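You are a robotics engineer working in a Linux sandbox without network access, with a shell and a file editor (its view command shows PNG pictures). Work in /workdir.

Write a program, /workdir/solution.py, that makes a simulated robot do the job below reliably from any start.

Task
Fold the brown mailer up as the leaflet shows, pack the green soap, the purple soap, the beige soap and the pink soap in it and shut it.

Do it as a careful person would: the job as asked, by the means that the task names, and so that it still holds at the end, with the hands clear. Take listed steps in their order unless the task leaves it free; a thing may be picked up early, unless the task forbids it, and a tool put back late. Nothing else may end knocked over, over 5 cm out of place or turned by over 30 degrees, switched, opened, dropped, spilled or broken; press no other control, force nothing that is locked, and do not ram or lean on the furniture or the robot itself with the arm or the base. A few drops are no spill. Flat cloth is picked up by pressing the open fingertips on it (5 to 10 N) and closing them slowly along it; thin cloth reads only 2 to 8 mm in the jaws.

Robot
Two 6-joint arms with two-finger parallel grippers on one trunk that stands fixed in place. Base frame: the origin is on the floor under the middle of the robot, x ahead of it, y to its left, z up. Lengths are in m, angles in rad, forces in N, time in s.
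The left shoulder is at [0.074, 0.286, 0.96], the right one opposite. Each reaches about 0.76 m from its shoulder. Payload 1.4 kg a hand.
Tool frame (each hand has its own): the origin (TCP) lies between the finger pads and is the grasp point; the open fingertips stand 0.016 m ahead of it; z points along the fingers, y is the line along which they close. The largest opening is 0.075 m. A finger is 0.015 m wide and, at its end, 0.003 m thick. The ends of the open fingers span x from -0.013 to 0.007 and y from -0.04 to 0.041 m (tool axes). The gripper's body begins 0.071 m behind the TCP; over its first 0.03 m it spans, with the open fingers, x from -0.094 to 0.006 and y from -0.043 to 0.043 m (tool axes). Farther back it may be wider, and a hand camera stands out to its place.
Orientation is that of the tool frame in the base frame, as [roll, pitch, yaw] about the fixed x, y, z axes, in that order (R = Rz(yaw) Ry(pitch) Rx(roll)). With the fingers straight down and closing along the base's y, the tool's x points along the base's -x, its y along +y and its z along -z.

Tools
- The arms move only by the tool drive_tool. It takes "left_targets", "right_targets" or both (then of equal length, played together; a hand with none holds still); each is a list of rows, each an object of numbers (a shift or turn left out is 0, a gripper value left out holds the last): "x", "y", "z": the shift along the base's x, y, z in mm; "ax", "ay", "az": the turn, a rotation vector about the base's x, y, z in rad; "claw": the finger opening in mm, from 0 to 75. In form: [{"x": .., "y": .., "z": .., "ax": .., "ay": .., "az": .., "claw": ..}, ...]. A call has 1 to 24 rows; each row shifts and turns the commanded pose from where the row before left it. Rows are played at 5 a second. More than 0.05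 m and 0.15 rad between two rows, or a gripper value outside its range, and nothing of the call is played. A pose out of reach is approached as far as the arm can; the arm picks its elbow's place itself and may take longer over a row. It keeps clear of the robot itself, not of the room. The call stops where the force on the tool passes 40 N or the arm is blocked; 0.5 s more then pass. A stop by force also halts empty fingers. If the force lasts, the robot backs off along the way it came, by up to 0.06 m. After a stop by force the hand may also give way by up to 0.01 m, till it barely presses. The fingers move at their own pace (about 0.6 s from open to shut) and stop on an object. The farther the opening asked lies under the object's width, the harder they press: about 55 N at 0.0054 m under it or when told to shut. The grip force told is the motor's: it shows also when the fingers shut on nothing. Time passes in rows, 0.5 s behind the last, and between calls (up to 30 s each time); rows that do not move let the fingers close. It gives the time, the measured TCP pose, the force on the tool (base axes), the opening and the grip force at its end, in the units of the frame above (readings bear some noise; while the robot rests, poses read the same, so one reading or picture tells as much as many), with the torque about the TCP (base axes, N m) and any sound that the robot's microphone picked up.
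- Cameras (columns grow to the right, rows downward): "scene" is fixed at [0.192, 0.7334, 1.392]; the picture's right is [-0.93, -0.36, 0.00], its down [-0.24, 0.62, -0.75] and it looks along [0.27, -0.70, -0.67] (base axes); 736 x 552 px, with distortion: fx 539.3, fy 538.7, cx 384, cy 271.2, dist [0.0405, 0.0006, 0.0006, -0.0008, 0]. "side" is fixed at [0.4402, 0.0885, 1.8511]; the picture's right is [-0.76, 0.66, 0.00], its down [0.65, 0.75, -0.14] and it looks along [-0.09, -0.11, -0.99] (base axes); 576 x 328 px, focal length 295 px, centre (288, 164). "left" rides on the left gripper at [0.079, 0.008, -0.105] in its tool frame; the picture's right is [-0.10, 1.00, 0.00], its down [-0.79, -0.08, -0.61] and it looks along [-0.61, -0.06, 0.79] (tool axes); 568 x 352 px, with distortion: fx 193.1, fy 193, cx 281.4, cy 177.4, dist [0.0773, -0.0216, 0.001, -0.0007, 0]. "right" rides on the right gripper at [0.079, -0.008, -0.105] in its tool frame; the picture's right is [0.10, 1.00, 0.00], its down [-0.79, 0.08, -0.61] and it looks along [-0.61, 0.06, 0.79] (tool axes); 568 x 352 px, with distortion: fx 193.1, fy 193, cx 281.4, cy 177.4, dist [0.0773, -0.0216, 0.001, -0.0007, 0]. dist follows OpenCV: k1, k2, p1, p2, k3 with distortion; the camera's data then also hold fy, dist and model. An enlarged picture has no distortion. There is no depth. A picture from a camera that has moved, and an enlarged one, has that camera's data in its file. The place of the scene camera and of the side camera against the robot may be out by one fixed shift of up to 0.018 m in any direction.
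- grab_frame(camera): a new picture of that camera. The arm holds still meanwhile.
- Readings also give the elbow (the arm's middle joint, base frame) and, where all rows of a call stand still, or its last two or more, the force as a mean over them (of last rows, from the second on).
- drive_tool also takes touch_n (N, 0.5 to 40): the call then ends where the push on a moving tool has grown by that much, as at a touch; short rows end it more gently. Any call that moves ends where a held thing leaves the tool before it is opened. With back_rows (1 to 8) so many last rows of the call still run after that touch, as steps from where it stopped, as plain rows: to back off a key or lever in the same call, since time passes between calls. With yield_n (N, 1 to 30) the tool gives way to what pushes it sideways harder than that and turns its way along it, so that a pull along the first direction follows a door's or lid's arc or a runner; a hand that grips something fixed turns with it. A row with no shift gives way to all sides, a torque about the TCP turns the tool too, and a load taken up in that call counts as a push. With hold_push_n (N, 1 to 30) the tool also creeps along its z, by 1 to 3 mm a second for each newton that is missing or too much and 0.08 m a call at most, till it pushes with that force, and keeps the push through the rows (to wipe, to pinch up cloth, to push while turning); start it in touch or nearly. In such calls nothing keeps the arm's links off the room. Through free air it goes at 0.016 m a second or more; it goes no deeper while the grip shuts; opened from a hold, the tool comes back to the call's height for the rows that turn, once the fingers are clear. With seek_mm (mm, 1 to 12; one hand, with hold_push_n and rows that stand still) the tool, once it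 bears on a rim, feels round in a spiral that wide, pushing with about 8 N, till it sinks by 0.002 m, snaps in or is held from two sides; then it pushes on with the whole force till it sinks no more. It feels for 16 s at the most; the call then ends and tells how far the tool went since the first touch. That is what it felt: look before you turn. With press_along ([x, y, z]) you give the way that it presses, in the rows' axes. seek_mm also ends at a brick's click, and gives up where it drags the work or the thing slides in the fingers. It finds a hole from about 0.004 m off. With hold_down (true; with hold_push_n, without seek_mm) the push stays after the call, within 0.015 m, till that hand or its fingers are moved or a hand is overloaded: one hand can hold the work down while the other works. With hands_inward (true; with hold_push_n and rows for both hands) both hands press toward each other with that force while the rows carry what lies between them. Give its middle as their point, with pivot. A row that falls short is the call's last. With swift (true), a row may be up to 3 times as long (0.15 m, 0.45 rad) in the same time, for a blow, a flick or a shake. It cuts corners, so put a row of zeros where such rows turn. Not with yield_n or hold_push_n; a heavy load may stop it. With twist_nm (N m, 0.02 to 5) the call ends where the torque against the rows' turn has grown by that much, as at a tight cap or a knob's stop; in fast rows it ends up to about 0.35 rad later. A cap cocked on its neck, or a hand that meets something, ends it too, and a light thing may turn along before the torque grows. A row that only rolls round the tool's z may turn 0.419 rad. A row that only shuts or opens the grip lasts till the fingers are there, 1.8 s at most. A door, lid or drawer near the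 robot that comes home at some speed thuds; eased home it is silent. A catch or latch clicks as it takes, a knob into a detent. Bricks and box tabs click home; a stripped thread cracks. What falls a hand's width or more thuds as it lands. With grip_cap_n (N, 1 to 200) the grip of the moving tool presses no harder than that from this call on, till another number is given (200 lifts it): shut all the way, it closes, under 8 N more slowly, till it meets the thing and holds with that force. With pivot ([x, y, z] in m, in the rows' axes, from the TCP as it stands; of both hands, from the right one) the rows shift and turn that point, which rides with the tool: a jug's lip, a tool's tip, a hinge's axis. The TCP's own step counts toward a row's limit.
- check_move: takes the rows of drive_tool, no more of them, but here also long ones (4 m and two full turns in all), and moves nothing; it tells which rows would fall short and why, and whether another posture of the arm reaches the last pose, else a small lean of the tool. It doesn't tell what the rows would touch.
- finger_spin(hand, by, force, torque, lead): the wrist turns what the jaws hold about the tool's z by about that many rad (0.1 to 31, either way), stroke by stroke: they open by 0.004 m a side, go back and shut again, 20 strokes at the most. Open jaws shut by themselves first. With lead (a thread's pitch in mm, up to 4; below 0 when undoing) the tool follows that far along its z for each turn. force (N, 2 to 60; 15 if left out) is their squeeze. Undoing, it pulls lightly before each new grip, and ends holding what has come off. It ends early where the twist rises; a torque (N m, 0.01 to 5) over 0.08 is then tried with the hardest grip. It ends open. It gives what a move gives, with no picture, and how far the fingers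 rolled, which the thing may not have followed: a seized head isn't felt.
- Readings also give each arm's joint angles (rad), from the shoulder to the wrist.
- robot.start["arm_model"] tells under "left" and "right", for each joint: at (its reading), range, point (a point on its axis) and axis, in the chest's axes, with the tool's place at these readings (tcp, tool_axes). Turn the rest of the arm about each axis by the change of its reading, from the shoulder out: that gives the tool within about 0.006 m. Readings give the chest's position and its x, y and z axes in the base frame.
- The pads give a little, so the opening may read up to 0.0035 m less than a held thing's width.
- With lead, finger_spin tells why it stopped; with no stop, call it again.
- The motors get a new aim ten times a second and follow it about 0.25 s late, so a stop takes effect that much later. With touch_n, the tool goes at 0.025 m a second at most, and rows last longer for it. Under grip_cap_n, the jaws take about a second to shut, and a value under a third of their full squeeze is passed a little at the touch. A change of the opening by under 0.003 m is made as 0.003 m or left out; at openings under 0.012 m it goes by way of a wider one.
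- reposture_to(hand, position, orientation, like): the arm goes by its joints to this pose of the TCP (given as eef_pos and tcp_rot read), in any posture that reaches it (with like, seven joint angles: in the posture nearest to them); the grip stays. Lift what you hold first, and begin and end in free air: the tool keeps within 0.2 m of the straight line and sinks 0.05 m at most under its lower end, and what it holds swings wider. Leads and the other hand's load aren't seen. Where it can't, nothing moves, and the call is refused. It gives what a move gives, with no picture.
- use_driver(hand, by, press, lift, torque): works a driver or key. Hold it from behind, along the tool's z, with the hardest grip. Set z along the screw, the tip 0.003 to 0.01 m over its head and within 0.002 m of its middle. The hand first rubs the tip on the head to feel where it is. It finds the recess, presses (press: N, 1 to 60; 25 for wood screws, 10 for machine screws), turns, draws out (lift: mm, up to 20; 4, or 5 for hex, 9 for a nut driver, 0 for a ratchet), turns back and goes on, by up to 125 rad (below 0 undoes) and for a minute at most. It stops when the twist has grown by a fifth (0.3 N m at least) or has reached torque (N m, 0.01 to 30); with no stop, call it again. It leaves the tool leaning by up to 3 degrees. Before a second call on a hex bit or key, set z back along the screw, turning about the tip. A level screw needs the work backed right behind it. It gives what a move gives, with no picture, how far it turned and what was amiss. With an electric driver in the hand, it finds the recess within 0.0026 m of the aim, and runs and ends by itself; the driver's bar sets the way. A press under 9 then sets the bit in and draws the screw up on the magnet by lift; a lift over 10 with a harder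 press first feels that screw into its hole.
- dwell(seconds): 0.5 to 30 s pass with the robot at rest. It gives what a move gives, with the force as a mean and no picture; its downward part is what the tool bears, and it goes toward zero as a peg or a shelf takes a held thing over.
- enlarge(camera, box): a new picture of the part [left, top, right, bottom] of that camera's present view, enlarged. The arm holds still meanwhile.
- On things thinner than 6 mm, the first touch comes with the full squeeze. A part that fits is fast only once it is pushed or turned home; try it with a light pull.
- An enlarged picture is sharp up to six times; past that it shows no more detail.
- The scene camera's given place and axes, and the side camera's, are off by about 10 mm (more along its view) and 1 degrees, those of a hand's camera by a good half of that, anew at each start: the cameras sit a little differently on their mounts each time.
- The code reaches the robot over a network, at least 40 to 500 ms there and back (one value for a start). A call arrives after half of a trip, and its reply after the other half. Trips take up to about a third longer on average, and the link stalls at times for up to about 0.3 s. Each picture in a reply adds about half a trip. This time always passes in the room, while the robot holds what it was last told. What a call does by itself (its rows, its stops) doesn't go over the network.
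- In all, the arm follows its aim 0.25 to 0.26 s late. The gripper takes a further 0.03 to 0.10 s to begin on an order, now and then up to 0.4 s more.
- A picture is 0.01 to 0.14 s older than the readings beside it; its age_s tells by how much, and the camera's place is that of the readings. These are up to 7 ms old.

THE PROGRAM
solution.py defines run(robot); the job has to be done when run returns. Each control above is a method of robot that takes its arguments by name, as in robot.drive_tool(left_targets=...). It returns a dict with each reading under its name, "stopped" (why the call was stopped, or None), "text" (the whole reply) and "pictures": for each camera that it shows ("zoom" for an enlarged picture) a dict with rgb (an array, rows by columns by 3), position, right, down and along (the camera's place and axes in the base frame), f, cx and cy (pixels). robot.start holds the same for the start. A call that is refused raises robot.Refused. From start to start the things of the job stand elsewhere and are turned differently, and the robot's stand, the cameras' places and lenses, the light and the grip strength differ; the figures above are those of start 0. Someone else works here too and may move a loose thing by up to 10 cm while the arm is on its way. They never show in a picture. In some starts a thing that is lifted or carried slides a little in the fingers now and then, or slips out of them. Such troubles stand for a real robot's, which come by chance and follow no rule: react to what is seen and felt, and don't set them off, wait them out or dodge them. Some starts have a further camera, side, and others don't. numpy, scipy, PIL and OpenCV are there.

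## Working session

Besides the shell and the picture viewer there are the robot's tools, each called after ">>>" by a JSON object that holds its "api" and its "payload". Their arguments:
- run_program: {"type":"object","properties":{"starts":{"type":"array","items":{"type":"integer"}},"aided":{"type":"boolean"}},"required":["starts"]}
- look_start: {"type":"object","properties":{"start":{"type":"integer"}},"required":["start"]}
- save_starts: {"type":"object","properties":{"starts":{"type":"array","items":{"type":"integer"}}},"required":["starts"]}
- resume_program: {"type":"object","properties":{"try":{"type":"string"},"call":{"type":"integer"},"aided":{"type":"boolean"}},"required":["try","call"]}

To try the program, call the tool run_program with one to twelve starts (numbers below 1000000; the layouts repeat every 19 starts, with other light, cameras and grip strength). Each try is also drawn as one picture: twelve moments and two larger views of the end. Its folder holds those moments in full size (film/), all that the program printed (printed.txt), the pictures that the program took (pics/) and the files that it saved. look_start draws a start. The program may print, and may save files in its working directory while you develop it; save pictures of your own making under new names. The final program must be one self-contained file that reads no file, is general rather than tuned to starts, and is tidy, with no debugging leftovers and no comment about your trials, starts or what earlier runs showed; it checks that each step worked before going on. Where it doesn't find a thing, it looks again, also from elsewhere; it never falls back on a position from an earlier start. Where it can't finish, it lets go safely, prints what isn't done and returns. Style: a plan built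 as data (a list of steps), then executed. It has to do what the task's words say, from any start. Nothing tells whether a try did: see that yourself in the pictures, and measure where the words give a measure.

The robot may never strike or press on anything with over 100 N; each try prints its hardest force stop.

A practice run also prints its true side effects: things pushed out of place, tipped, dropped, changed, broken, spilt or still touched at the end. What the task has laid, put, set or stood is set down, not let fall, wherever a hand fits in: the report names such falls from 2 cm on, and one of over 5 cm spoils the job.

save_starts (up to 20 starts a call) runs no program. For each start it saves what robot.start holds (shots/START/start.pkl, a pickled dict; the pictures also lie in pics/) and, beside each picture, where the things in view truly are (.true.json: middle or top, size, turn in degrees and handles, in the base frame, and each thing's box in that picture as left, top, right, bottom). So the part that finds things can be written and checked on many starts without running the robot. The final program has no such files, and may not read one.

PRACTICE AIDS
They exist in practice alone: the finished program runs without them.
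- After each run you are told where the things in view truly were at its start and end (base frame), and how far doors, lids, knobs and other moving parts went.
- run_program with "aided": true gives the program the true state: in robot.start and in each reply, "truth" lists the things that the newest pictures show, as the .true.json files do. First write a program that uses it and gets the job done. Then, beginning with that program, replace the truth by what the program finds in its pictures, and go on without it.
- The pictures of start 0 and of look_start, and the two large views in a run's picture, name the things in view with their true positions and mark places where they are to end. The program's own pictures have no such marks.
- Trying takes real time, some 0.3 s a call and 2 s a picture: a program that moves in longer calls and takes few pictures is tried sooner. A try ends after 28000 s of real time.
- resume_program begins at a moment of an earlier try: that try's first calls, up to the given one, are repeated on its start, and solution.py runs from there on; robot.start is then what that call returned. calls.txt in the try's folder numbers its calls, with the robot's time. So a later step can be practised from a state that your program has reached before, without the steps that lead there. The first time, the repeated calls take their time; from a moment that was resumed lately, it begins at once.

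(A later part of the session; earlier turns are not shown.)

```bash
cd /workdir; cat dev/arm.py dev/bench.py
```

```text
# ---------------------------------------------------------------- soft joints

STIFFNESS = np.array([80, 80, 80, 10, 10, 10.0])
FRICTION_LAG = np.array([7, 19, 18, 21, 15, 14]) * 1e-3
FLEX = np.array([0.2, 0.6, 0.6, 4.6, 2.7, 0.8]) * 1e-3
PLAY = np.array([3.1, 1.6, 1.1, 0.8, 1.5, 0.7]) * 1e-3
STAND, ZEROS, LEFTOVER, ERRORS = slice(0, 5), slice(5, 11), slice(11, 17), 17
ERROR_MEAN = np.r_[0, 0, 0, 0, -20, 0, 3, 5, -5, -4, -4, np.zeros(6)] * 1e-3
ERROR_SPREAD = np.r_[8, 4, 4, 5, 8, 8, 12, 10, 50, 20, 40, 0.8, 0.8, 0.8, 5, 5, 5] * 1e-3
TOOL_SHIFT = frame(p=(-0.5 * MM, 0, -1.4 * MM))
MOST_LEAD = 20 * MM
ROW = ("x", "y", "z", "ax", "ay", "az", "claw")
MOUNTS = {"left": frame(rot([-0.495, -0.548, 1.601]), (0.079, 0.008, -0.1045)),
          "right": frame(rot([-0.533, -0.485, 1.415]), (0.079, -0.008, -0.1045))}


class Arm:
    """One arm: what it reads, what it was told, and where its hand truly is by the errors found so far."""

    def __init__(self, hand, reply):
        self.hand, self.errors, self.mount, self.card_tint = hand, ERROR_MEAN.copy(), MOUNTS[hand], None
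        self.read(reply)
        self.told_mount = inv(self.reading) @ View(reply["pictures"][hand]).pose
        self.order, self.way, self.force = self.q, np.zeros(6), np.zeros(3)
        self.lag = {1: FRICTION_LAG.copy(), -1: FRICTION_LAG.copy()}
        self.claw, self.aim = self.opening, self.pose()
        self.lead = None        # while it is at work on something: how far it has to aim beyond where it is to be
        self.anchor = None      # while it holds the mailer: where its fingertips were at first
        self.load = None

    @property
    def holds(self):
        return self.anchor is not None

    def read(self, reply):
        self.opening = reply[self.hand + "_gripper_width"]
        self.reads(frame(Rot.from_euler("xyz", reply[self.hand + "_tcp_rot"]).as_matrix(), reply[self.hand + "_eef_pos"]))

    def reads(self, pose):
        self.reading, self.q = pose, joints(self.hand, pose)

    def stand(self, errors):
        return shifted(about(SHOULDER[self.hand], [*errors[3:5], 0], 1), errors[:3])

    def placed(self, q, errors=None):
        """True hand poses for joint readings, without the give under load."""
        errors = self.errors if errors is None else errors
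        return self.stand(errors) @ chain(self.hand, q + errors[ZEROS])[0] @ nudge(TOOL_SHIFT, errors[LEFTOVER])

    def solve(self, poses):
        nominal = inv(self.stand(self.errors)) @ poses @ inv(nudge(TOOL_SHIFT, self.errors[LEFTOVER]))
        return joints(self.hand, nominal) - self.errors[ZEROS]

    def give(self, q, order):
        load = weight(self.hand, q) - (order - q) * STIFFNESS
        return FLEX * load + PLAY * np.tanh(load / (STIFFNESS * 0.003))

    def pose(self):
        return self.placed(self.q + self.give(self.q, self.order))

    def lags(self, way):
        return np.where(way > 0, self.lag[1], self.lag[-1]) * way

    def spring(self, q, force):
        return torques(self.hand, q, force) / STIFFNESS

    def strained(self, q, press):
        """The order that makes the hand bear down so hard at these joint angles."""
        return q + self.spring(q, -press * EZ)

    def orders(self, poses, forces):
        """Joint orders that lead through the poses with these pushes, ahead of the joints' friction."""
        held, out = self.q, []
        for goal, force in zip(self.solve(np.array(poses)), forces):
            spring = self.spring(goal, force)
            goal = goal - self.give(goal, goal + spring + self.lags(self.way))
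            self.way = np.where(np.abs(goal - held) > 0.002, np.sign(goal - held), self.way)
            held = np.where((goal - held) * self.way > 0, goal, held)
            out.append(goal + spring + self.lags(self.way))
        self.aim, self.force = poses[-1], forces[-1]
        return out

    def correction(self):
        """An order that takes the hand the rest of the way to its aim."""
        goal = self.solve(self.aim) - self.give(self.q, self.order)
        short, spring = goal - self.q, self.spring(self.q, self.force)
        spent = self.order - self.q - spring
        moving = np.abs(short) > 0.0012 * np.array([1, 1, 1, 1.5, 2, 4])
        self.way = np.where(moving, np.sign(short), self.way)
        lag = np.where(spent * self.way > 0.7 * FRICTION_LAG, spent, self.lags(self.way))
        return np.where(moving, goal + lag, self.q + 0.7 * spent) + spring

    def learn_lags(self, before):
        """Take the friction of the joints that have just moved through free air from how far they trail."""
        trail = np.clip((self.order - self.q) * self.way, 0.3 * FRICTION_LAG, 2.5 * FRICTION_LAG)
        for way, lag in self.lag.items():
            lag += np.where((self.way == way) & ((self.q - before) * way > 0.03), 0.5 * (trail - lag), 0)

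    def miss(self):
        return apply(self.pose(), TIP) - apply(self.aim, TIP)

    def gave(self):
        """How far a holding hand has been pushed aside."""
        return (apply(self.reading, TIP) - self.anchor) * [1, 1, 0] if self.holds else np.zeros(3)

    def effort(self):
        """The push at the fingertips that the motors' effort stands for, friction included."""
        lever = self.spring(self.q, np.eye(3)).T
        return np.linalg.lstsq(lever / FRICTION_LAG[:, None], (self.order - self.q) / FRICTION_LAG, rcond=None)[0]


def rows_for(arm, orders, claws):
    """The rows that take the arm through these orders, and the order toward which each one leads."""
    poses = chain(arm.hand, np.array([arm.order, *orders]))[0]
    steps = np.hstack([np.diff(poses[:, :3, 3], axis=0) / MM, rotvec(poses[1:, :3, :3] @ inv(poses[:-1])[:, :3, :3])])
    parts = 1 + np.maximum(norm(steps[:, :3]) / 49, norm(steps[:, 3:]) / 0.148).astype(int)
    toward = np.repeat(np.arange(len(orders)), parts)
    table = np.column_stack([steps / parts[:, None], np.divide(claws, MM)])
    return [dict(zip(ROW, row)) for row in table[toward].tolist()], toward


class Driver:
    """Moves the arms through the robot's tools."""

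    def __init__(self, robot):
        self.robot, self.heard = robot, []
        self.arms = {hand: Arm(hand, robot.start) for hand in HANDS}

    def other(self, arm):
        return self.arms[OTHER[arm.hand]]

    def shoot(self, arm):
        view = View(self.call("grab_frame", camera=arm.hand)["pictures"][arm.hand])
        arm.reads(view.pose @ inv(arm.told_mount))
        return view

    def call(self, tool, **arguments):
        reply = getattr(self.robot, tool)(**arguments)
        self.heard += str(reply.get("heard", "")).replace(",", " ").split()
        for arm in self.arms.values():
            if arm.hand + "_eef_pos" in reply:
                arm.read(reply)
        return reply

    def restart(self, stopped=None):
        """Make the arms' orders known again, where they stand; the hand that holds the mailer takes up its push again."""
        for arm in self.arms.values():
            here, order = arm.reading, arm.order
            self.call("reposture_to", hand=arm.hand, position=here[:3, 3].tolist(),
                      orientation=Rot.from_matrix(here[:3, :3]).as_euler("xyz").tolist())
            arm.order = joints(arm.hand, here)
            if arm.holds and arm is not stopped:
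                self.call("drive_tool", **{arm.hand + "_targets": rows_for(arm, [order], [arm.claw])[0]})
                arm.order = order

    def play(self, arm, orders, claws, patience=2, **options):
        """Play a list of joint orders, each with its opening. Work on the card goes on after a harmless stop."""
        claws = np.clip(np.broadcast_to(claws, len(orders)), 0, 0.075)
        rows, toward = rows_for(arm, orders, claws)
        arm.order, arm.claw = orders[-1], claws[-1]
        for i in range(0, len(rows), 24):
            reply = self.call("drive_tool", **{arm.hand + "_targets": rows[i:i + 24]}, **options)
            stop = reply["stopped"]
            if stop or "out of reach" in reply["text"]:
                self.restart(arm)
                if not patience or stop and (arm.lead is None or arm.load or "force" in stop):
                    arm.aim, arm.force = arm.pose(), np.zeros(3)
                    raise Trouble(stop or "the arm fell short")
                left = toward[i + int(row[1]) - 1:] if (row := re.search(r"row (\d+)", stop or "")) else toward[i + 24:]
                if len(left):
                    self.play(arm, orders[left[0]:], claws[left[0]:], patience - 1, **options)
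                return

    def move(self, arm, poses, force=(0, 0, 0), pace=0.012, settle=0, within=MM, claws=None, **options):
        """Lead the hand through the poses, pace m a row, with its push and opening at the end or at each pose."""
        poses = [arm.aim] + list(np.reshape(poses, (-1, 4, 4)))
        forces = np.vstack([arm.force, np.broadcast_to(force, (len(poses) - 1, 3))])
        claws = np.r_[arm.claw, np.broadcast_to(arm.claw if claws is None else claws, len(poses) - 1)]
        rows = [max(norm(b[:3, 3] - a[:3, 3]) / pace, norm(rotvec(b[:3, :3] @ a[:3, :3].T)) / min(8 * pace, 0.13), 1e-3)
                for a, b in zip(poses, poses[1:])]
        clock = np.r_[0, np.cumsum(np.max([rows, norm(np.diff(forces, axis=0)) / 8, np.abs(np.diff(claws)) / pace], 0))]
        at = np.interp(np.r_[np.linspace(0, clock[-1], int(clock[-1]) + 2)[1:], clock[-1]], clock, np.arange(len(poses)))
        legs = np.minimum(at.astype(int), len(poses) - 2)
        forces = forces[legs] + (at - legs)[:, None] * (forces[legs + 1] - forces[legs])
        orders = arm.orders([blend(poses[i], poses[i + 1], t - i) for i, t in zip(legs, at)], forces)
        self.play(arm, orders, np.interp(at, np.arange(len(poses)), claws), **options)
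        self.settle(arm, settle, within)

    def settle(self, arm, times, within=MM):
        for _ in range(times):
            if norm(arm.miss()) > within and norm(arm.effort() - arm.force) < 14:
                self.play(arm, [arm.correction()] * 2, arm.claw)

    def strive(self, arm, poses, force, dip=0, **options):
        """Move against a load. What the hand then misses by is made up for in the next move: sideways, and down by up to dip."""
        poses = shifted(np.reshape(poses, (-1, 4, 4)), self.other(arm).gave())
        self.move(arm, shifted(poses, arm.lead), force, pace=0.008, **options)
        miss = apply(arm.pose(), TIP) - apply(poses[-1], TIP)
        self.note(arm, f'miss{self.tracker.box()[:3, :3].T @ miss / MM} lead{self.tracker.box()[:3, :3].T @ arm.lead / MM}')
        arm.lead = np.clip(arm.lead - 0.6 * miss, (-MOST_LEAD, -MOST_LEAD, -dip), (MOST_LEAD, MOST_LEAD, 0))
        return miss

    def set_claw(self, arm, opening, **options):
        self.play(arm, [arm.order] * 3, opening, **options)


# ---------------------------------------------------------------- choosing hands and postures

TURNS = np.array([rot(EZ * way) @ rot(EY * tilt) @ rot(EZ * roll) @ axes(-EZ, -EX)
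                  for tilt in np.arange(0, 73, 12) * DEG
                  for way in np.arange(0, 360 if tilt else 1, 22.5) * DEG
                  for roll in np.arange(0, 360, 22.5) * DEG])
SIDE_OF = {"left": 1, "right": -1}
PARKED = {hand: frame(axes([0.25, 0.1 * side, -1], -EX), (0.34, 0.47 * side, 0.96)) for hand, side in SIDE_OF.items()}
LINE_OF_SIGHT, WATCH_OPENING = unit([-0.34, 0, 1]), 70 * MM
VIEWPOINTS = np.array([(0.25, 0.55, -0.8), (0.5, 0.4, -0.75), (0, 0.75, -0.65)])
TRUNK_ROOM = 27 * MM
TIP_MIDDLE = np.array([0.5, 0, 16]) * MM
GRIP_LEAVE, GRIP_OPENING, CARD_GRIP, HOLDING_PUSH = 42 * MM, 16 * MM, 200, 12


def finger_corners(depth):
    """Corners of the shut fingers, at their end and depth behind it, from the middle of their end."""
    return np.array([[x, side * (1.65 * MM + 0.176 * d), -d] for d in (0, depth)
                     for x in (5.5 * MM, -5.5 * MM - 0.92 * d) for side in (1, -1)])


def finger_reach(turns, way, depth):
    """How far the last stretch of the shut fingers reaches along the way, beyond the middle of their end."""
    return (np.swapaxes(turns @ finger_corners(depth).T, -1, -2) * way[..., None, :]).sum(-1).max(-1)


def touching(turns, point, way, depth=0):
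    """Tool poses whose shut fingers end at the point and reach just as far along the way as it lies."""
    return frame(turns, point - turns @ TIP_MIDDLE - way * finger_reach(turns, way, depth)[..., None])


def straddling(across, inward, most, step=5):
    """Turns of a hand that closes along across, with its fingers within an angle of inward."""
    return np.array([rot(across * lean) @ axes(inward, np.cross(across, inward) * flip)
                     for lean in np.arange(-most, most + 1, step) * DEG for flip in (1, -1)])


def backed(poses, distance):
    return shifted(poses, -distance * poses[..., :3, 2])


def without(cloud, points, radius=0.02):
    return cloud[cKDTree(np.reshape(points, (-1, 3))).query(cloud)[0] > radius]


class Stroke(NamedTuple):
    """A motion of one hand that can be made with the hand turned in many ways."""

    course: Callable    # turns -> the key poses, from the one that it waits in, and how well each turn suits
    turns: np.ndarray
    scenes: list        # for each key pose, the points of the mailer that are to be kept clear of
    openings: list
    about: object = None
    press: float = 0    # how hard the hand bears down
    alone: int = 0      # how many key poses are passed before the other hand comes
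    takes: object = NOTHING     # the middle of the loose thing that it picks up


class Job(NamedTuple):
    """Something to be done by the best of several strokes, while the other hand may have a job that holds the mailer."""

    strokes: list
    perform: Callable   # takes the choice
    bends: tuple = ()   # the creases that it may change
    hold: object = None


class Choice(NamedTuple):
    score: float
    arm: Arm
    stroke: Stroke
    turn: np.ndarray

    def poses(self):
        return np.array(self.stroke.course(self.turn)[0])

    def cloud(self, first=0):
        arm, poses, openings = self.arm, self.poses()[first:], self.stroke.openings[first:]
        return arm_cloud(arm, np.array([*poses, arm.placed(arm.strained(arm.solve(poses[-1]), self.stroke.press))]), [*openings, openings[-1]])


class Way(NamedTuple):
    score: float
    job: Job
    work: Choice
    hold: Choice


class Bench(Driver):
    """Both arms at the table, with what is known of the things on it."""

    def __init__(self, robot):
        super().__init__(robot)
        self.tracker = Tracker(self.arms)
        self.fixed, self.tray, self.edge = NOTHING, None, None
        self.soaps, self.packed, self.clicks = dict.fromkeys(SOAP_TINTS), set(), dict.fromkeys(SIDES, 0)
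        self.swung = set()      # the creases that may have changed since the last survey
        self.tried = {hand: [] for hand in HANDS}   # the postures in which this step was tried

    @property
    def things(self):
        """Points on all that is on the table besides the mailer and what is in it."""
        loose = [apply(pose, SOAP_SKIN[::3]) for name, pose in self.soaps.items() if pose is not None and name not in self.packed]
        if self.tray is not None and all(pose is None for pose in self.soaps.values()):
            loose = [thinned(MAP[self.tray], 10 * MM) + 0.025 * EZ]
        return np.vstack([self.fixed, *loose])

    def sight(self, arm):
        return Sight(arm, self.shoot(arm), self.other(arm))

    def look(self, arm):
        """Check on the mailer with one camera, shortly before that hand touches it."""
        sight = self.sight(arm)
        before = apply(inv(self.tracker.box()) @ arm.pose(), TIP)
        self.tracker.update([sight])
        if self.tracker.share < 0.35 or norm(apply(inv(self.tracker.box()) @ arm.pose(), TIP) - before) > 0.02:
            raise Trouble("the mailer isn't where it was")
        return sight

    def watching(self, target, way, distance):
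        """The stroke that holds the hand's camera where it sees the target along this way."""
        cloud = self.mailer_cloud()

        def course(turns):
            rays = turns @ LINE_OF_SIGHT
            pose = frame(turns, target - distance * rays - turns @ MOUNTS["left"][:3, 3])
            room = cKDTree(cloud).query(apply(pose, TIP), distance_upper_bound=0.07)[0]
            return [pose] * 2, 12 * (rays @ way - 1) + 2 * (turns[..., 0] @ EZ) - 10 * distance + 2 - 9 * (room < 0.06)
        return Stroke(course, TURNS, [cloud] * 2, [WATCH_OPENING] * 2)

    def watch(self, arms, target, way, distance=0.28):
        """Of these arms, take the one that gets there best to where it sees the target; gives that arm."""
        strokes = [self.watching(target, unit(way), distance + more) for more in (0, 0.06)]
        choices = [self.best(arm, strokes, self.body(self.other(arm)) if self.other(arm).holds else NOTHING) for arm in arms if not arm.load]
        choice = max(filter(None, choices), key=lambda choice: choice.score, default=None)
        if choice and norm(choice.poses()[0][:3, 3] - choice.arm.aim[:3, 3]) > 0.02:
            self.travel(choice.arm, choice.poses()[0], WATCH_OPENING)
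        return choice.arm if choice else arms[0]

    def watch_mailer(self, arm, way):
        cloud = self.mailer_cloud()
        return self.watch([arm], (cloud.min(0) + cloud.max(0)) / 2, way * [1, -SIDE_OF[arm.hand], 1])

    def make_out(self, arms):
        """Look at the mailer with these hands' cameras, from other sides if it isn't made out."""
        for way, least in zip(VIEWPOINTS, (0.84, 0.8, 0.7)):
            for arm in sorted(arms, key=lambda arm: norm(arm.aim[:3, 3] - self.tracker.box()[:3, 3])):
                self.watch_mailer(arm, way)
            if self.tracker.update([self.sight(arm) for arm in arms], sorted(self.swung), least):
                return
            self.swung.update([BASE, *np.nonzero(self.tracker.folds > 10 * DEG)[0]])
            self.tracker.doubt(10 * MM, self.swung, 4 * DEG)
        raise Trouble("the mailer can't be made out")

    def survey(self):
        self.let_go()
        self.make_out(list(self.arms.values()))
        self.swung.clear()

    def mailer_cloud(self, folds=None):
        return BLANK.cloud(self.tracker.frames(folds))

    def swept(self, stroke):
        """Where the mailer's panels go in a stroke."""
        return np.vstack([NOTHING, without(thinned(np.vstack(stroke.scenes), 4 * MM), self.mailer_cloud(), 8 * MM)])

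    def body(self, arm):
        return arm_cloud(arm, np.array([arm.pose(), arm.placed(arm.order)]), arm.opening)

    @staticmethod
    def roomy(arm, stroke, poses, qs, some, clouds, other):
        """Those of some turns in which the stroke stays clear, and how clear. The robot itself goes by where the hands are told to be."""
        room = np.full(len(some), 2.5)
        for k, (opening, cloud) in enumerate(zip(stroke.openings, clouds)):
            if len(some):
                order = arm.strained(qs[k, some], stroke.press * (k > 0))
                room = np.minimum(room, trunk_gap(apply(chain(arm.hand, order)[0], shape(opening).hull)).min(1) / TRUNK_ROOM)
                room = np.minimum(room, clearance(arm, poses[k, some], opening, cloud))
                if stroke.press and k == len(clouds) - 1:
                    room = np.minimum(room, clearance(arm, arm.placed(order), opening, other, floor=0))
                some, room = some[room >= 1], room[room >= 1]
        return some, room

    def best(self, arm, strokes, other=NOTHING):
        """The best way for this arm to make one of the strokes, clear of all things and the other arm's cloud."""
        found = None
        for stroke in strokes:
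            poses, merit = stroke.course(stroke.turns)
            poses = np.array(poses)
            qs = arm.solve(poses)
            free = leeway(qs).min(0)
            score = merit + 2.5 * np.minimum(free, 0.3) - 0.1 * norm(qs[0] - arm.q)
            for q in self.tried[arm.hand]:
                score -= 0.7 * np.exp(-norm(qs[1] - q) ** 2 / 0.1)
            ranked = [i for i in np.argsort(-score) if free[i] > 0.07 and merit[i] > -5]
            things = without(self.things, stroke.takes, 0.036)
            clouds = [np.vstack([scene, things, NOTHING if k < stroke.alone else other]) for k, scene in enumerate(stroke.scenes)]
            for k in range(0, len(ranked), 64):
                some = np.array(ranked[k:k + 64])
                if found and score[some[0]] + 1.5 < found.score:
                    break
                some, room = self.roomy(arm, stroke, poses, qs, some, clouds, other)
                for i, total in zip(some, score[some] + room - 1):
                    if not found or total > found.score:
                        found = Choice(total, arm, stroke, stroke.turns[i])
        return found

    def way_to(self, arm, goal, opening):
        return route(arm, goal, min(opening, arm.claw), np.vstack([self.mailer_cloud(), self.things]), self.body(self.other(arm)))

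    def travel(self, arm, goal, opening):
        """Take the hand to the goal through free air; the other hand makes way if it has to."""
        try:
            way = self.way_to(arm, goal, opening)
        except Trouble:
            if self.other(arm).holds:
                raise
            self.park(self.other(arm))
            way = self.way_to(arm, goal, opening)
        arm.claw, before = min(opening, arm.claw), arm.q
        self.move(arm, way + way[-1:], pace=0.03, claws=[arm.claw] * len(way) + [opening])
        arm.learn_lags(before)

    def park(self, arm):
        self.move(arm, self.way_to(arm, PARKED[arm.hand], arm.claw), pace=0.035)

    def clear_for(self, choice):
        """Take the other hand away, if it is idle and near the stroke."""
        other, busy = self.other(choice.arm), np.vstack([choice.cloud(), self.swept(choice.stroke)])
        if not other.holds and clearance(other, other.pose()[None], other.claw, busy, False)[0] < 0.03:
            self.park(other)

    def arrive(self, choice):
        """Bring the hand to where its stroke begins, by what its camera sees there."""
        arm = choice.arm
        self.travel(arm, choice.poses()[0], choice.stroke.openings[0])
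        self.look(arm)
        self.move(arm, choice.poses()[0], settle=1, within=2 * MM)
        arm.lead = np.zeros(3)

    def let_go(self):
        """Take the hands that are at work away from it, the holding one last."""
        for arm in sorted(self.arms.values(), key=lambda arm: arm.holds):
            if arm.lead is not None:
                self.release(arm)

    def release(self, arm):
        """Stop pushing, open the fingers if they hold card, and draw them back."""
        self.move(arm, arm.pose())
        if arm.opening > arm.claw + 0.5 * MM and not arm.load:
            self.set_claw(arm, arm.opening + GRIP_OPENING)
        self.leave(arm, backed(arm.aim, GRIP_LEAVE))

    def leave(self, arm, poses, **options):
        self.move(arm, poses, **options)
        arm.lead = arm.anchor = None
        self.tracker.doubt(2 * MM)

    def grasp(self, choice):
        """Close the hand on the card; the light mailer falls in with it."""
        arm = choice.arm
        self.arrive(choice)
        self.move(arm, choice.poses()[1], pace=0.008, settle=1)
        self.set_claw(arm, 0, grip_cap_n=CARD_GRIP)
        self.tracker.doubt(2 * MM)
        if not 0.6 * MM < arm.opening < 3.5 * MM:
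            raise Trouble("the fingers missed the card")

    def plan(self, job):
        """The best hand and posture for the job and for its hold, or None."""
        pairs, holds = [], job.hold.strokes if job.hold else []
        for arm in self.arms.values():
            for stroke in job.strokes:
                work = self.best(arm, [stroke])
                hold = work and holds and self.best(self.other(arm), holds, np.vstack([work.cloud(), self.swept(stroke)]))
                if work and holds and not hold:
                    fingers = shape(0).skin[shape(0).skin[:, 2] > -0.04]
                    hold = self.best(self.other(arm), holds, np.vstack([*apply(work.poses(), fingers), self.swept(stroke)]))
                    work = hold and self.best(arm, [stroke], hold.cloud(hold.stroke.alone))
                if work:
                    pairs.append(Way(work.score + (0.5 * hold.score if hold else 0), job, work, hold))
        return max(pairs, key=lambda way: way.score, default=None)

    def do(self, way):
        self.swung.update(way.job.bends)
        for choice in filter(None, (way.work, way.hold)):
            self.tried[choice.arm.hand].append(choice.arm.solve(choice.poses()[1]))
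        if way.hold:
            self.swung.update(way.job.hold.bends)
            self.clear_for(way.hold)
            way.job.hold.perform(way.hold)
            way.hold.arm.anchor = apply(way.hold.arm.reading, TIP)
        self.clear_for(way.work)
        way.job.perform(way.work)
```

```bash
cd /workdir; cat dev/skills.py
```

```text
# ---------------------------------------------------------------- folding

SET_SHARE, SET_START = 0.57, 10 * DEG
CREASE_STIFFNESS = BLANK.hinged * [1.0 if "wing" in name else 1.6 for name in BLANK.names]


def set_by(rest, angle):
    """Where creases come to rest once they have been bent to the angle."""
    return np.maximum(rest, SET_SHARE * (angle - SET_START))


def moments(rest, folds):
    return CREASE_STIFFNESS * (folds - set_by(rest, folds))


class Spot:
    """A place on a panel's rim (mm, in the flat drawing), to be pushed from behind at a depth from the rim."""

    def __init__(self, x, y, depth=11):
        self.point, self.depth = np.array([x, y, 0]) * MM, depth * MM
        nearest = np.argmin(norm(BLANK.points - self.point) + BLANK.at_root)
        self.panel, self.out = BLANK.owner[nearest], BLANK.normals[nearest]
        outward = BLANK.outward[self.panel]
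        self.length = (self.point - BLANK.crease[self.panel]) @ outward
        self.root = frame(axes(EZ, np.cross(EZ, outward)), self.point - self.length * outward)

    def rim(self, frames):
        """The spot's place, the way out of the panel there, and the way in which it is pushed."""
        T = frames[self.panel]
        return apply(T, self.point), T[:3, :3] @ self.out, T[:3, 2]

    def lever(self, frames, crease):
        """How the spot moves with a crease that carries it."""
        hinges, ways = BLANK.hinges(frames)
        edge, out, _ = self.rim(frames)
        return np.cross(ways[crease], edge - 0.7 * self.depth * out - hinges[crease])

    def touched(self, frames, turns):
        """Tool poses in which the shut fingers reach past the rim and touch the panel, how squarely they bear,
        and how much they do so with their side instead of their end."""
        edge, out, normal = self.rim(frames)
        along, ahead = np.cross(out, normal), turns[..., 2]
        flat = unit(ahead - (ahead @ along)[..., None] * along)
        on_face = (flat @ normal > 0)[..., None]
        side, depth = np.where(on_face, normal, np.cross(flat, along)), min(self.depth, max(11 * MM, (edge[2] - TABLE) / 2))
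        pose = touching(turns, edge - normal * HALF_CARD + depth * np.where(on_face, -out, flat), side, depth)
        sunk = np.maximum(TABLE - apply(pose, TIP_MIDDLE)[..., 2] + finger_reach(turns, -EZ, depth), 0)
        return shifted(pose, sunk[..., None] * EZ), side @ normal, finger_reach(turns, normal, 1) - finger_reach(turns, normal, 0)


class Grip:
    """Where the fingertips lie on a panel that is held by its faces (mm, in the flat drawing), and how they point."""

    def __init__(self, x, y, inward, lean):
        self.tips, self.inward, self.lean = np.array([x, y, 0]) * MM, unit([*inward, 0]), lean
        self.panel = BLANK.panel_at(self.tips)
        self.creases = np.nonzero(BLANK.carries[:, self.panel])[0]


RIMS = {"front wall": [Spot(x, -108.3, 19) for x in (25, -25, 56, -56)], "right back ear": [Spot(136, 77)], "left back ear": [Spot(-136, 77)]}
FRONT_GRIPS = [Grip(x, -85, (0, 1), 54) for x in (30, -30, 55, -55)]
EAR_GRIPS = {side: [Grip(s * x, y, (-s, -0.8), 33) for x, y in ((112, 85), (112, 89), (108, 90))] for side, s in SIDES.items()}
BOTH_EARS = EAR_GRIPS["left"] + EAR_GRIPS["right"]
BASE_PRESSES = [(0, 10), (-40, 10), (40, 10), (-40, 25), (40, 25)]
FLAP_GRIPS = [Grip(x, 238, (0, -1), 60) for x in (0, 40, -40)]
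SIDE_PARTS = {side: [BLANK.index[f"{side} {name}"] for name in ("outer wall", "wall top", "inner wall", "front ear", "back ear")]
              for side in SIDES}
ROLLED = np.array([89.5, 83.5, 96.2, 89.5, 89.5]) * DEG
LOWEST_RIM, LIFTED_RIM, LIFT, PRIED = 13 * MM, 24 * MM, 42 * MM, 14.6
SKID, SKID_WAY = np.array([-5, 0, 16]) * MM, unit([-0.92, 0, -1])
SKID_TURNS = np.array([rot(EZ * way) @ rot(EX * 47 * DEG) @ axes(-EZ, EY) for way in np.arange(-48, 49, 8) * DEG])

# The inner finger's x and z and the opening (mm), and the push outward and upward (N).
ROLL = np.array([(87, 88, 60, -2, 0), (68, 84, 60, -3, -1), (55, 72, 60, -3, -3), (50, 55, 60, -3, -5), (51, 44, 54, -3, -5),
                 (55, 35, 38, -3, -4), (60, 28, 29, -3, -5), (67, 20, 22, -2, -10), (80, 17, 8, 0, 0)])
# The lid's and the flap's angle (degrees), then the lower finger's y and z (mm); the opening (mm), and the push along y and z (N).
TUCK = np.array([(0, 0, 35, 0, 0), (50, 90, 35, 1.5, -1), (52, 112, 35, 2.5, -1), (60, 112, 35, 2.5, -1), (70, 109, 35, 2.5, -1.5)])
SHUT = np.array([(-64, 52, 44, 1, -1.5), (-67, 36, 50, 0, -2), (-67, 18, 50, 0, -8)])


class Folder(Bench):
    """The jobs by which the hands work the card."""

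    def angle(self, name):
        return self.tracker.folds[BLANK.index[name]] / DEG

    def folded(self, angles):
        """The present folds, with the base down and these creases at other angles (degrees)."""
        folds = np.r_[0, self.tracker.folds[1:]]
        for name, angle in angles.items():
            folds[BLANK.index[name]] = angle * DEG
        return folds

    def expect(self, folds, creases, slid=3 * MM):
        """These creases were worked, and should now stand as in folds."""
        self.tracker.doubt(slid, np.nonzero(self.tracker.folds > 10 * DEG)[0], DEG)
        self.tracker.doubt(0, creases)
        self.tracker.folds[:] = np.where(self.tracker.locked, self.tracker.folds, folds)

    def land(self, arm):
        """Bear lightly on what lies under the fingertips; gives how much higher it lies than was thought."""
        self.move(arm, arm.aim, -6 * EZ)
        return min(max(arm.miss()[2], -3 * MM), 4 * MM)

    def pinching(self, spot, tilt):
        """One finger stands on the spot's rim, the other one behind its crease, and the hand leans back about that one."""
        rest, heel = self.tracker.folds[spot.panel], 67 * MM - spot.length
        foot, tilts = np.array([0, heel, HALF_CARD]), np.r_[-2, np.linspace(-2, tilt, 5)] * DEG
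        across = np.arcsin(np.sin(rest) + heel / spot.length * np.sin(tilts))
        widths = heel * np.cos(tilts) + spot.length * np.cos(across) + np.where(np.arange(6), -MM, 7 * MM)

        def course(turns):
            poses = [about(foot + 2 * MM * EY, -EX, tilt) @ touching(turns, foot - EY * width / 2, -EZ) for tilt, width in zip(tilts, widths)]
            above = shifted(poses[0], EZ * (0.015 + spot.length * np.sin(rest)))
            return self.tracker.box() @ spot.root @ np.array([above, *poses]), tilt / 6 - 4 * turns[..., 2, 2] - 10
        scene = without(self.mailer_cloud()[BLANK.skin_owner != spot.panel], apply(self.tracker.box() @ spot.root, foot), 0.07)
        return Stroke(course, straddling(EY, -EZ, 35), [scene] * 7, [widths[0], *widths], (tilts + across)[-1], 20)

    def pinch(self, name):
        """Pry a flat panel up so far that a finger fits under it."""
        def perform(work):
            self.arrive(work)
            arm, poses, widths = work.arm, work.poses(), work.stroke.openings
            self.move(arm, poses[1], pace=0.008)
            poses = shifted(poses, self.land(arm) * EZ)
            self.move(arm, poses[2], -9 * EZ, claws=widths[2] - 5 * MM, grip_cap_n=9)
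            self.set_claw(arm, arm.claw)
            self.move(arm, poses[2], -20 * EZ)
            self.set_claw(arm, widths[2] - 14 * MM, grip_cap_n=6)
            self.move(arm, poses[2:], -20 * EZ)
            self.probe(arm, 'up')
            self.move(arm, poses[-2:1:-1], -7 * EZ, claws=widths[0])
            self.leave(arm, poses[0])
            self.expect(set_by(self.tracker.folds, self.folded({name: work.stroke.about / DEG})), [BLANK.index[name]], 5 * MM)
        if self.angle(name) < PRIED:
            return Job([self.pinching(spot, tilt) for spot in RIMS[name] for tilt in (34, 40)], perform, [BLANK.index[name]])

    def gripped(self, grip, states, turns):
        local = frame(turns, grip.tips - turns @ TIP)
        return [self.tracker.frames(folds)[grip.panel] @ local for folds in states]

    def gripping(self, grip, states, press, merit=0):
        """The stroke that takes a panel by its faces and follows it through these folds."""
        def course(turns):
            poses = self.gripped(grip, states, turns)
            return [backed(poses[0], GRIP_LEAVE), *poses], merit + turns[..., 2] @ grip.inward
        scenes = [self.mailer_cloud(), *(self.mailer_cloud(folds)[BLANK.skin_owner != grip.panel] for folds in states)]
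        openings = [GRIP_OPENING] * 2 + [4 * MM] * (len(states) - 1)
        turns = straddling(EZ, grip.inward, grip.lean, 3)
        return Stroke(course, turns, scenes, openings, (grip, states[-1]), press, len(states) * (len(states) > 1))

    def grip(self, grips, press=HOLDING_PUSH):
        """Hold the mailer down by a panel's faces."""
        states = [self.tracker.folds.copy()] + [self.folded({})] * bool(self.tracker.folds[BASE])

        def perform(work):
            self.grasp(work)
            self.move(work.arm, work.poses()[len(states)], -press * EZ)
            self.tracker.pin([BASE], 0)
        return Job([self.gripping(grip, states, press) for grip in grips], perform, grips[0].creases)

    def twist(self, grips, name, angles, press, keep=False):
        """Bend a crease to the greatest of the angles that can be had, by a grip on a panel that it carries."""
        def lead(work, start, end, presses):
            poses = self.gripped(work.stroke.about[0], np.linspace(start, end, 2 * len(presses) + 1), work.turn)
            for k, press in enumerate(presses):
                self.strive(work.arm, poses[2 * k + 1:2 * k + 3], -press * EZ)
            return poses[-1]

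        def perform(work):
            self.grasp(work)
            (grip, bent), before = work.stroke.about, self.folded({})
            bent = self.folded({name: bent[BLANK.index[name]] / DEG})
            left = bent if keep else set_by(before, bent)
            self.expect(left, grip.creases, 5 * MM)
            self.strive(work.arm, lead(work, before, bent, press * np.array([0.5, 0.8, 1, 1, 1])), -press * EZ)
            self.probe(work.arm, 'twisted')
            if not keep:
                self.call("dwell", seconds=6)
                lead(work, bent, left, press * np.array([0.8, 0.6, 0.3]))
        strokes = [self.gripping(grip, np.linspace(self.folded({}), self.folded({name: angle}), 3), press, (angle - max(angles)) / 12)
                   for angle in angles for grip in grips]
        return Job(strokes, perform, np.concatenate([grip.creases for grip in grips]))

    def pressing(self, x, y, press):
        """The stroke that stands the open fingertips on the flat card, to both sides of the place x, y (mm)."""
        place = np.array([x * MM, y * MM, HALF_CARD])

        def course(turns):
            pose = self.tracker.box() @ touching(turns, place, -EZ)
            feet = np.abs(place) + np.abs(turns[..., 1]) * WATCH_OPENING / 2
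            return [shifted(backed(pose, 0.012), 0.012 * EZ), pose], np.where((feet[..., 0] < 0.08) & (feet[..., 1] < 0.1), -turns[..., 2, 2], -9)
        turns = np.vstack([straddling(rot(EZ * way) @ EX, -EZ, 45, 15) for way in np.arange(0, 180, 15) * DEG])
        cloud = self.mailer_cloud()
        return Stroke(course, turns, [cloud[cloud[:, 2] > TABLE + 4 * MM]] * 2, [WATCH_OPENING] * 2, None, press)

    def press(self, places, press=HOLDING_PUSH):
        """Hold the flat card down with the fingertips."""
        def perform(work):
            self.arrive(work)
            self.move(work.arm, work.poses()[1], pace=0.008)
            self.move(work.arm, shifted(work.arm.aim, self.land(work.arm) * EZ), -press * EZ)
        return Job([self.pressing(x, y, press) for x, y in places], perform)

    def pushing(self, spot, states, merit=0):
        """The stroke that pushes a panel at the spot through these folds."""
        low = spot.rim(self.tracker.frames(states[0]))[0][2] < TABLE + 0.02

        def course(turns):
            turns = self.tracker.box()[:3, :3] @ turns
            poses, square, sidelong = zip(*(spot.touched(self.tracker.frames(folds), turns) for folds in states))
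            _, out, normal = spot.rim(self.tracker.frames(states[0]))
            back = 0.025 * unit(out * [1, 1, 0]) + 0.02 * EZ if low else -0.014 * normal - (0.008 + spot.depth / 2) * turns[..., 2]
            return [shifted(poses[0], back), *poses], merit + 2 - 3 * np.mean(sidelong, 0) - 9 * (np.min(square, 0) < 0.6)
        scenes = [without(self.mailer_cloud(folds), spot.rim(self.tracker.frames(folds))[0], spot.depth + 0.009) for folds in states]
        return Stroke(course, TURNS, scenes[:1] + scenes, [0] * (len(scenes) + 1), spot)

    def push(self, work, crease, states, rest):
        """Lead the pushing hand through these folds; tells whether it stayed on the panel."""
        spot = work.stroke.about
        for folds in states:
            frames = self.tracker.frames(folds)
            lever, normal = spot.lever(frames, crease), spot.rim(frames)[2]
            pose = spot.touched(frames, self.tracker.box()[:3, :3] @ work.turn)[0]
            if self.strive(work.arm, pose, normal * moments(rest, folds)[crease] / max(lever @ normal, 0.02), MOST_LEAD) @ normal > 15 * MM:
                return False
        return True

    def set_against(self, work):
        """Bring the pushing fingers up to their spot, or under it while the holding hand lifts the mailer."""
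        arm, holder, spot = work.arm, self.other(work.arm), work.stroke.about
        edge, out, normal = spot.rim(self.tracker.frames())
        if edge[2] > TABLE + 0.02:
            return self.move(arm, shifted(work.poses()[1], -4 * MM * normal), pace=0.008, settle=3, within=1.5 * MM)
        held, push, lying = holder.aim, holder.force, edge[2] < TABLE + LOWEST_RIM
        try:
            if lying:
                self.move(holder, [held, shifted(held, LIFT * EZ)], settle=1)
            self.move(arm, shifted(work.poses()[1], 0.018 * unit(out * [1, 1, 0]) + 4 * MM * EZ), pace=0.008, settle=2)
            self.move(arm, work.poses()[1], pace=0.008, settle=1)
        finally:
            if lying:
                self.move(holder, [held, held], [0 * EZ, push])

    def bend(self, name, spots, angle, hold, setting=0.5):
        """Push the named crease to the angle, at one of the spots, and let it spring back against the hand."""
        crease, before, frames = BLANK.index[name], self.tracker.folds.copy(), self.tracker.frames()
        height = spots[0].rim(frames)[0][2] - TABLE
        start = self.folded({name: (before[crease] + (height < LOWEST_RIM) * (LIFTED_RIM - height) / norm(spots[0].lever(frames, crease))) / DEG})
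        keys = np.linspace(start, self.folded({name: angle}), 2 + int((angle - start[crease] / DEG) / 30))

        def perform(work):
            self.arrive(work)
            self.set_against(work)
            self.probe(work.arm, f'set miss{work.arm.miss() / MM}')
            arm, spot, rest = work.arm, work.stroke.about, set_by(before, keys[-1])
            steps = 2 + int((keys[-1] - start)[crease] * norm(spot.lever(frames, crease)) / (6 * MM + 0.06 * spot.length))
            self.expect(rest, [crease])
            if self.push(work, crease, np.linspace(start, keys[-1], steps)[[*range(1, steps), -1]], before):
                self.probe(arm, f'bent holder{self.other(arm).gave() / MM}')
                self.call("dwell", seconds=setting)
                self.push(work, crease, np.linspace(keys[-1], rest, 5)[1:], rest)
                self.leave(arm, self.pushing(spot, [rest]).course(work.turn)[0][0])
        return Job([self.pushing(spot, keys, -0.2 * k) for k, spot in enumerate(spots)], perform, [crease], hold)

    def rolling(self, side, y, folds):
        """The stroke that pushes a side wall up, rolls its inner wall over and squeezes the two together."""
        outer, bent = folds[SIDE_PARTS[side][0]], folds[SIDE_PARTS[side][1:3]].sum()
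        rolled = np.arctan2(84 - ROLL[:, 0], ROLL[:, 1] - 55)
        opening = max(np.interp(bent, rolled, ROLL[:, 2]), 22)
        path = [(87 + 55 * np.cos(a) + max(33 * np.cos(a + bent), 53 * np.cos(a + bent)) + 6 * np.sin(a + bent),
                 55 * np.sin(a) + 33 * np.sin(a + bent) - 6 * np.cos(a + bent), opening, push, 0)
                for a, push in zip(np.linspace(outer, 85 * DEG, 3), (0, -1, -1.5))]
        above = (path[0][0] + 14 * np.sin(outer + bent), max(path[0][1] - 14 * np.cos(outer + bent), 70), opening, 0, 0)
        path = np.array([above, *path, *ROLL[:-1][rolled[:-1] > bent - 10 * DEG], ROLL[-1]])

        def course(turns):
            return [self.tracker.box() @ touching(turns, np.array([SIDES[side] * (x + opening / 2), y, z]) * MM, -EZ)
                    for x, z, opening in path[:, :3]], -turns[..., 2, 2]
        cloud, own = self.mailer_cloud(folds), np.isin(BLANK.skin_owner, SIDE_PARTS[side])
        return Stroke(course, straddling(EX, -EZ, 45), [cloud] + [cloud[~own]] * (len(path) - 1), list(path[:, 2] * MM), path[:, 3:])

    def roll(self, side):
        """Roll a side wall in over its ears, while the other hand keeps the back wall up or the mailer down."""
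        def perform(work):
            arm, parts = work.arm, SIDE_PARTS[side]
            if not stands:
                self.make_out([arm])
            self.arrive(work)
            poses, outward, rolled = work.poses(), self.tracker.box()[:3, 0] * SIDES[side], self.folded({})
            rolled[parts] = ROLLED
            self.expect(set_by(self.folded({}), rolled), parts)
            self.heard.clear()
            self.move(arm, poses[1:-1], work.stroke.about[1:-1] @ [outward, EZ], pace=0.008, claws=work.stroke.openings[1:-1], grip_cap_n=CARD_GRIP)
            self.probe(arm, 'roll')
            for lean in (6, 8, 10, 12):
                self.move(arm, shifted(poses[-1], self.other(arm).gave()), claws=3 * MM)
                self.set_claw(arm, 3 * MM)
                self.probe(arm, 'squeezed')
                if not 5 * MM < arm.opening < 10 * MM:
                    raise Trouble("the fingers don't have the rolled wall between them")
                self.move(arm, arm.pose(), lean * (outward - EZ))
                self.set_claw(arm, 12 * MM)
                self.probe(arm, 'eased')
                self.clicks[side] += self.heard.count("click")
                self.heard.clear()
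                if self.clicks[side] >= 2:
                    break
            self.move(arm, shifted(poses[-1], self.other(arm).gave() - 3 * MM * outward), claws=0.022)
            self.leave(arm, backed(arm.aim, 0.06))
            self.expect(rolled, parts)
        stands = self.angle("back wall") > 80
        hold = self.grip(FRONT_GRIPS) if stands else self.twist(EAR_GRIPS[OTHER[side]], "back wall", [92], 7, keep=True)
        return Job([self.rolling(side, y, self.folded({"back wall": 90})) for y in (-20, -5, 10)], perform, SIDE_PARTS[side] + [FRONT, BACK], hold)

    def skidding(self, spot, states, beyond):
        """The stroke that bears down on the spot with the sloping side of the shut fingers, which reach beyond it."""
        above = self.mailer_cloud()[:, 2].max() - spot.rim(self.tracker.frames(states[0]))[0][2] + 0.015

        def course(turns):
            merit, turns = 3 * turns[..., 1, 2], self.tracker.box()[:3, :3] @ turns
            poses = [frame(turns, spot.rim(self.tracker.frames(folds))[0] - turns @ (SKID + beyond * SKID_WAY)) for folds in states]
            return [shifted(poses[0], above * EZ), *poses], merit
        scenes = [self.mailer_cloud(folds)[~BLANK.carries[LID, BLANK.skin_owner]] for folds in states]
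        return Stroke(course, SKID_TURNS, [self.mailer_cloud(), *scenes], [0] * (len(states) + 1), press=10)

    def skid(self, name, spot, angle, beyond, presses, setting):
        """Fold the named crease by bearing down on the spot, so that the table takes the push."""
        keys = np.linspace(self.tracker.folds, self.folded({name: angle}), len(presses))

        def perform(work):
            self.arrive(work)
            arm, poses, rest = work.arm, work.poses(), set_by(keys[0], keys[-1])
            self.move(arm, shifted(poses[1], 3 * MM * EZ), pace=0.008, settle=2, within=1.5 * MM)
            self.move(arm, poses[1:], np.outer(presses, -EZ), pace=0.008, settle=2, within=2 * MM)
            self.call("dwell", seconds=setting)
            self.probe(arm, f'set miss{arm.miss() / MM}')
            back = self.skidding(spot, np.linspace(rest, keys[-1], 3), beyond).course(work.turn)[0]
            self.leave(arm, [back[2], back[1], shifted(back[1], 0.03 * EZ)])
            self.expect(rest, [LID, FLAP], 5 * MM)
        return Job([self.skidding(spot, keys, beyond)], perform, [LID, FLAP])

    def back_up(self):
        """Stand the fingertips against the back wall, just under the lid's hinge."""
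        def perform(work):
            self.arrive(work)
            self.move(work.arm, work.poses()[1], pace=0.006, settle=1)
        return Job([self.pushing(Spot(0, 108.3, 10), [self.tracker.folds])], perform)

    def tuck(self, _):
        """The lower of the parted fingers pushes the flap in behind the front wall, the upper one takes the lid down."""
        inward, across = unit([0, 1, -1]), unit([0, 1, 1])
        keys = [np.maximum(self.tracker.folds, self.folded({"lid": lid, "tuck flap": flap})) for lid, flap in TUCK[:, :2]]
        tips = [apply(BLANK.frames(np.eye(4), folds)[FLAP], (0, 0.249, -HALF_CARD)) for folds in keys]
        tips = [tips[0] - 0.02 * inward, *tips, *(SHUT[:, :2] * MM @ [EY, EZ])]
        rows = np.vstack([TUCK[:1], TUCK, SHUT])
        openings = rows[:, 2] * MM

        def course(turns):
            poses = [self.tracker.box() @ touching(turns, tip + across * opening / 2, inward) for tip, opening in zip(tips, openings)]
            return poses, 2 * turns[..., 2] @ inward

        def perform(work):
            self.arrive(work)
            arm, holder = work.arm, self.other(work.arm)
            for pose, push, opening in list(zip(work.poses(), rows[:, 3:] @ self.tracker.box()[:3, 1:3].T, openings))[1:]:
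                self.move(arm, shifted(pose, holder.gave()), push, pace=0.008, claws=opening)
                arm.aim = shifted(pose, holder.gave())
                self.settle(arm, 2 * (push[2] > -5), 2 * MM)
                self.probe(arm, f'miss{arm.miss() / MM} holder{holder.gave() / MM}')
            self.call("dwell", seconds=5)
            self.leave(arm, [arm.aim, shifted(arm.aim, 0.06 * EZ)])
            self.expect(self.folded({"lid": 90, "tuck flap": 89}), [LID, FLAP], 5 * MM)
        stroke = Stroke(course, straddling(across, inward, 35), [self.mailer_cloud()] + [NOTHING] * (len(tips) - 1), list(openings))
        return Job([stroke], perform, [LID, FLAP], self.back_up())

    def front_wall(self, name):
        if self.angle(name) >= PRIED:
            return self.bend(name, RIMS[name], 148, self.press(BASE_PRESSES, 16), 8)

    def back_ear(self, name):
        if self.angle(name) >= PRIED:
            return self.bend(name, RIMS[name], 142, self.press([(x, y) for x in (0, -40 * SIDES[name.split()[0]]) for y in (80, 40)]))

    def back_wall(self, name):
        """With one hand the wall is bent so far that the lid won't outweigh the base."""
        return self.twist(BOTH_EARS, name, (83, 92) if self.angle(name) > 12 else (74, 83, 92), 7)

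    def held_back_wall(self, name):
        """While the other hand holds the base down, the wall can be bent in two goes."""
        def perform(work):
            first.perform(work)
            self.release(work.arm)
            again = self.twist(BOTH_EARS, name, (74, 83, 92), 5)
            if self.angle(name) < 38 and (work := self.best(work.arm, again.strokes, self.body(self.other(work.arm)))):
                again.perform(work)
        first = self.twist(BOTH_EARS, name, [angle for angle in (50, 62, 74, 83, 92) if angle > min(self.angle(name), 42) + 45], 5)
        return first._replace(perform=perform, hold=self.grip(FRONT_GRIPS))

    def front_ear(self, name):
        return self.bend(name, [Spot(SIDES[name.split()[0]] * 124, -98)], 135, self.grip(FRONT_GRIPS))

    def outer_wall(self, name):
        return self.bend(name, [Spot(SIDES[name.split()[0]] * 195.3, y) for y in (-45, -10)], 88, self.grip(FRONT_GRIPS))

    def wing(self, name):
        return self.bend(name, [Spot(SIDES[name.split()[0]] * 120.7, y, 14) for y in (172, 180)], 145, self.grip(FLAP_GRIPS), 3)

    def kink(self, name):
        return self.twist(FLAP_GRIPS, name, [50], 8)

    def flap(self, name):
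        return self.skid(name, Spot(0, 264.6), 105, 16 * MM, (3, 5, 4, 3), 5)

    def lid(self, name):
        return self.skid(name, Spot(0, 217.6), 80, 30 * MM, (10, 5, 2, 2, 2), 15)

    def rolled(self, side):
        """Whether the side wall was heard to lock and is seen to stand; from then on it is taken as rigid."""
        outer, top, inner = self.tracker.folds[SIDE_PARTS[side][:3]] / DEG
        if self.clicks[side] >= 2 and outer > 80 and top + inner > 165:
            rigid = [BASE, FRONT, BACK, *SIDE_PARTS[side]]
            self.tracker.pin(rigid, np.r_[0, 89.5 * DEG, 90 * DEG, ROLLED])
            self.tracker.locked[rigid] = True
        return self.tracker.locked[SIDE_PARTS[side][0]]
```

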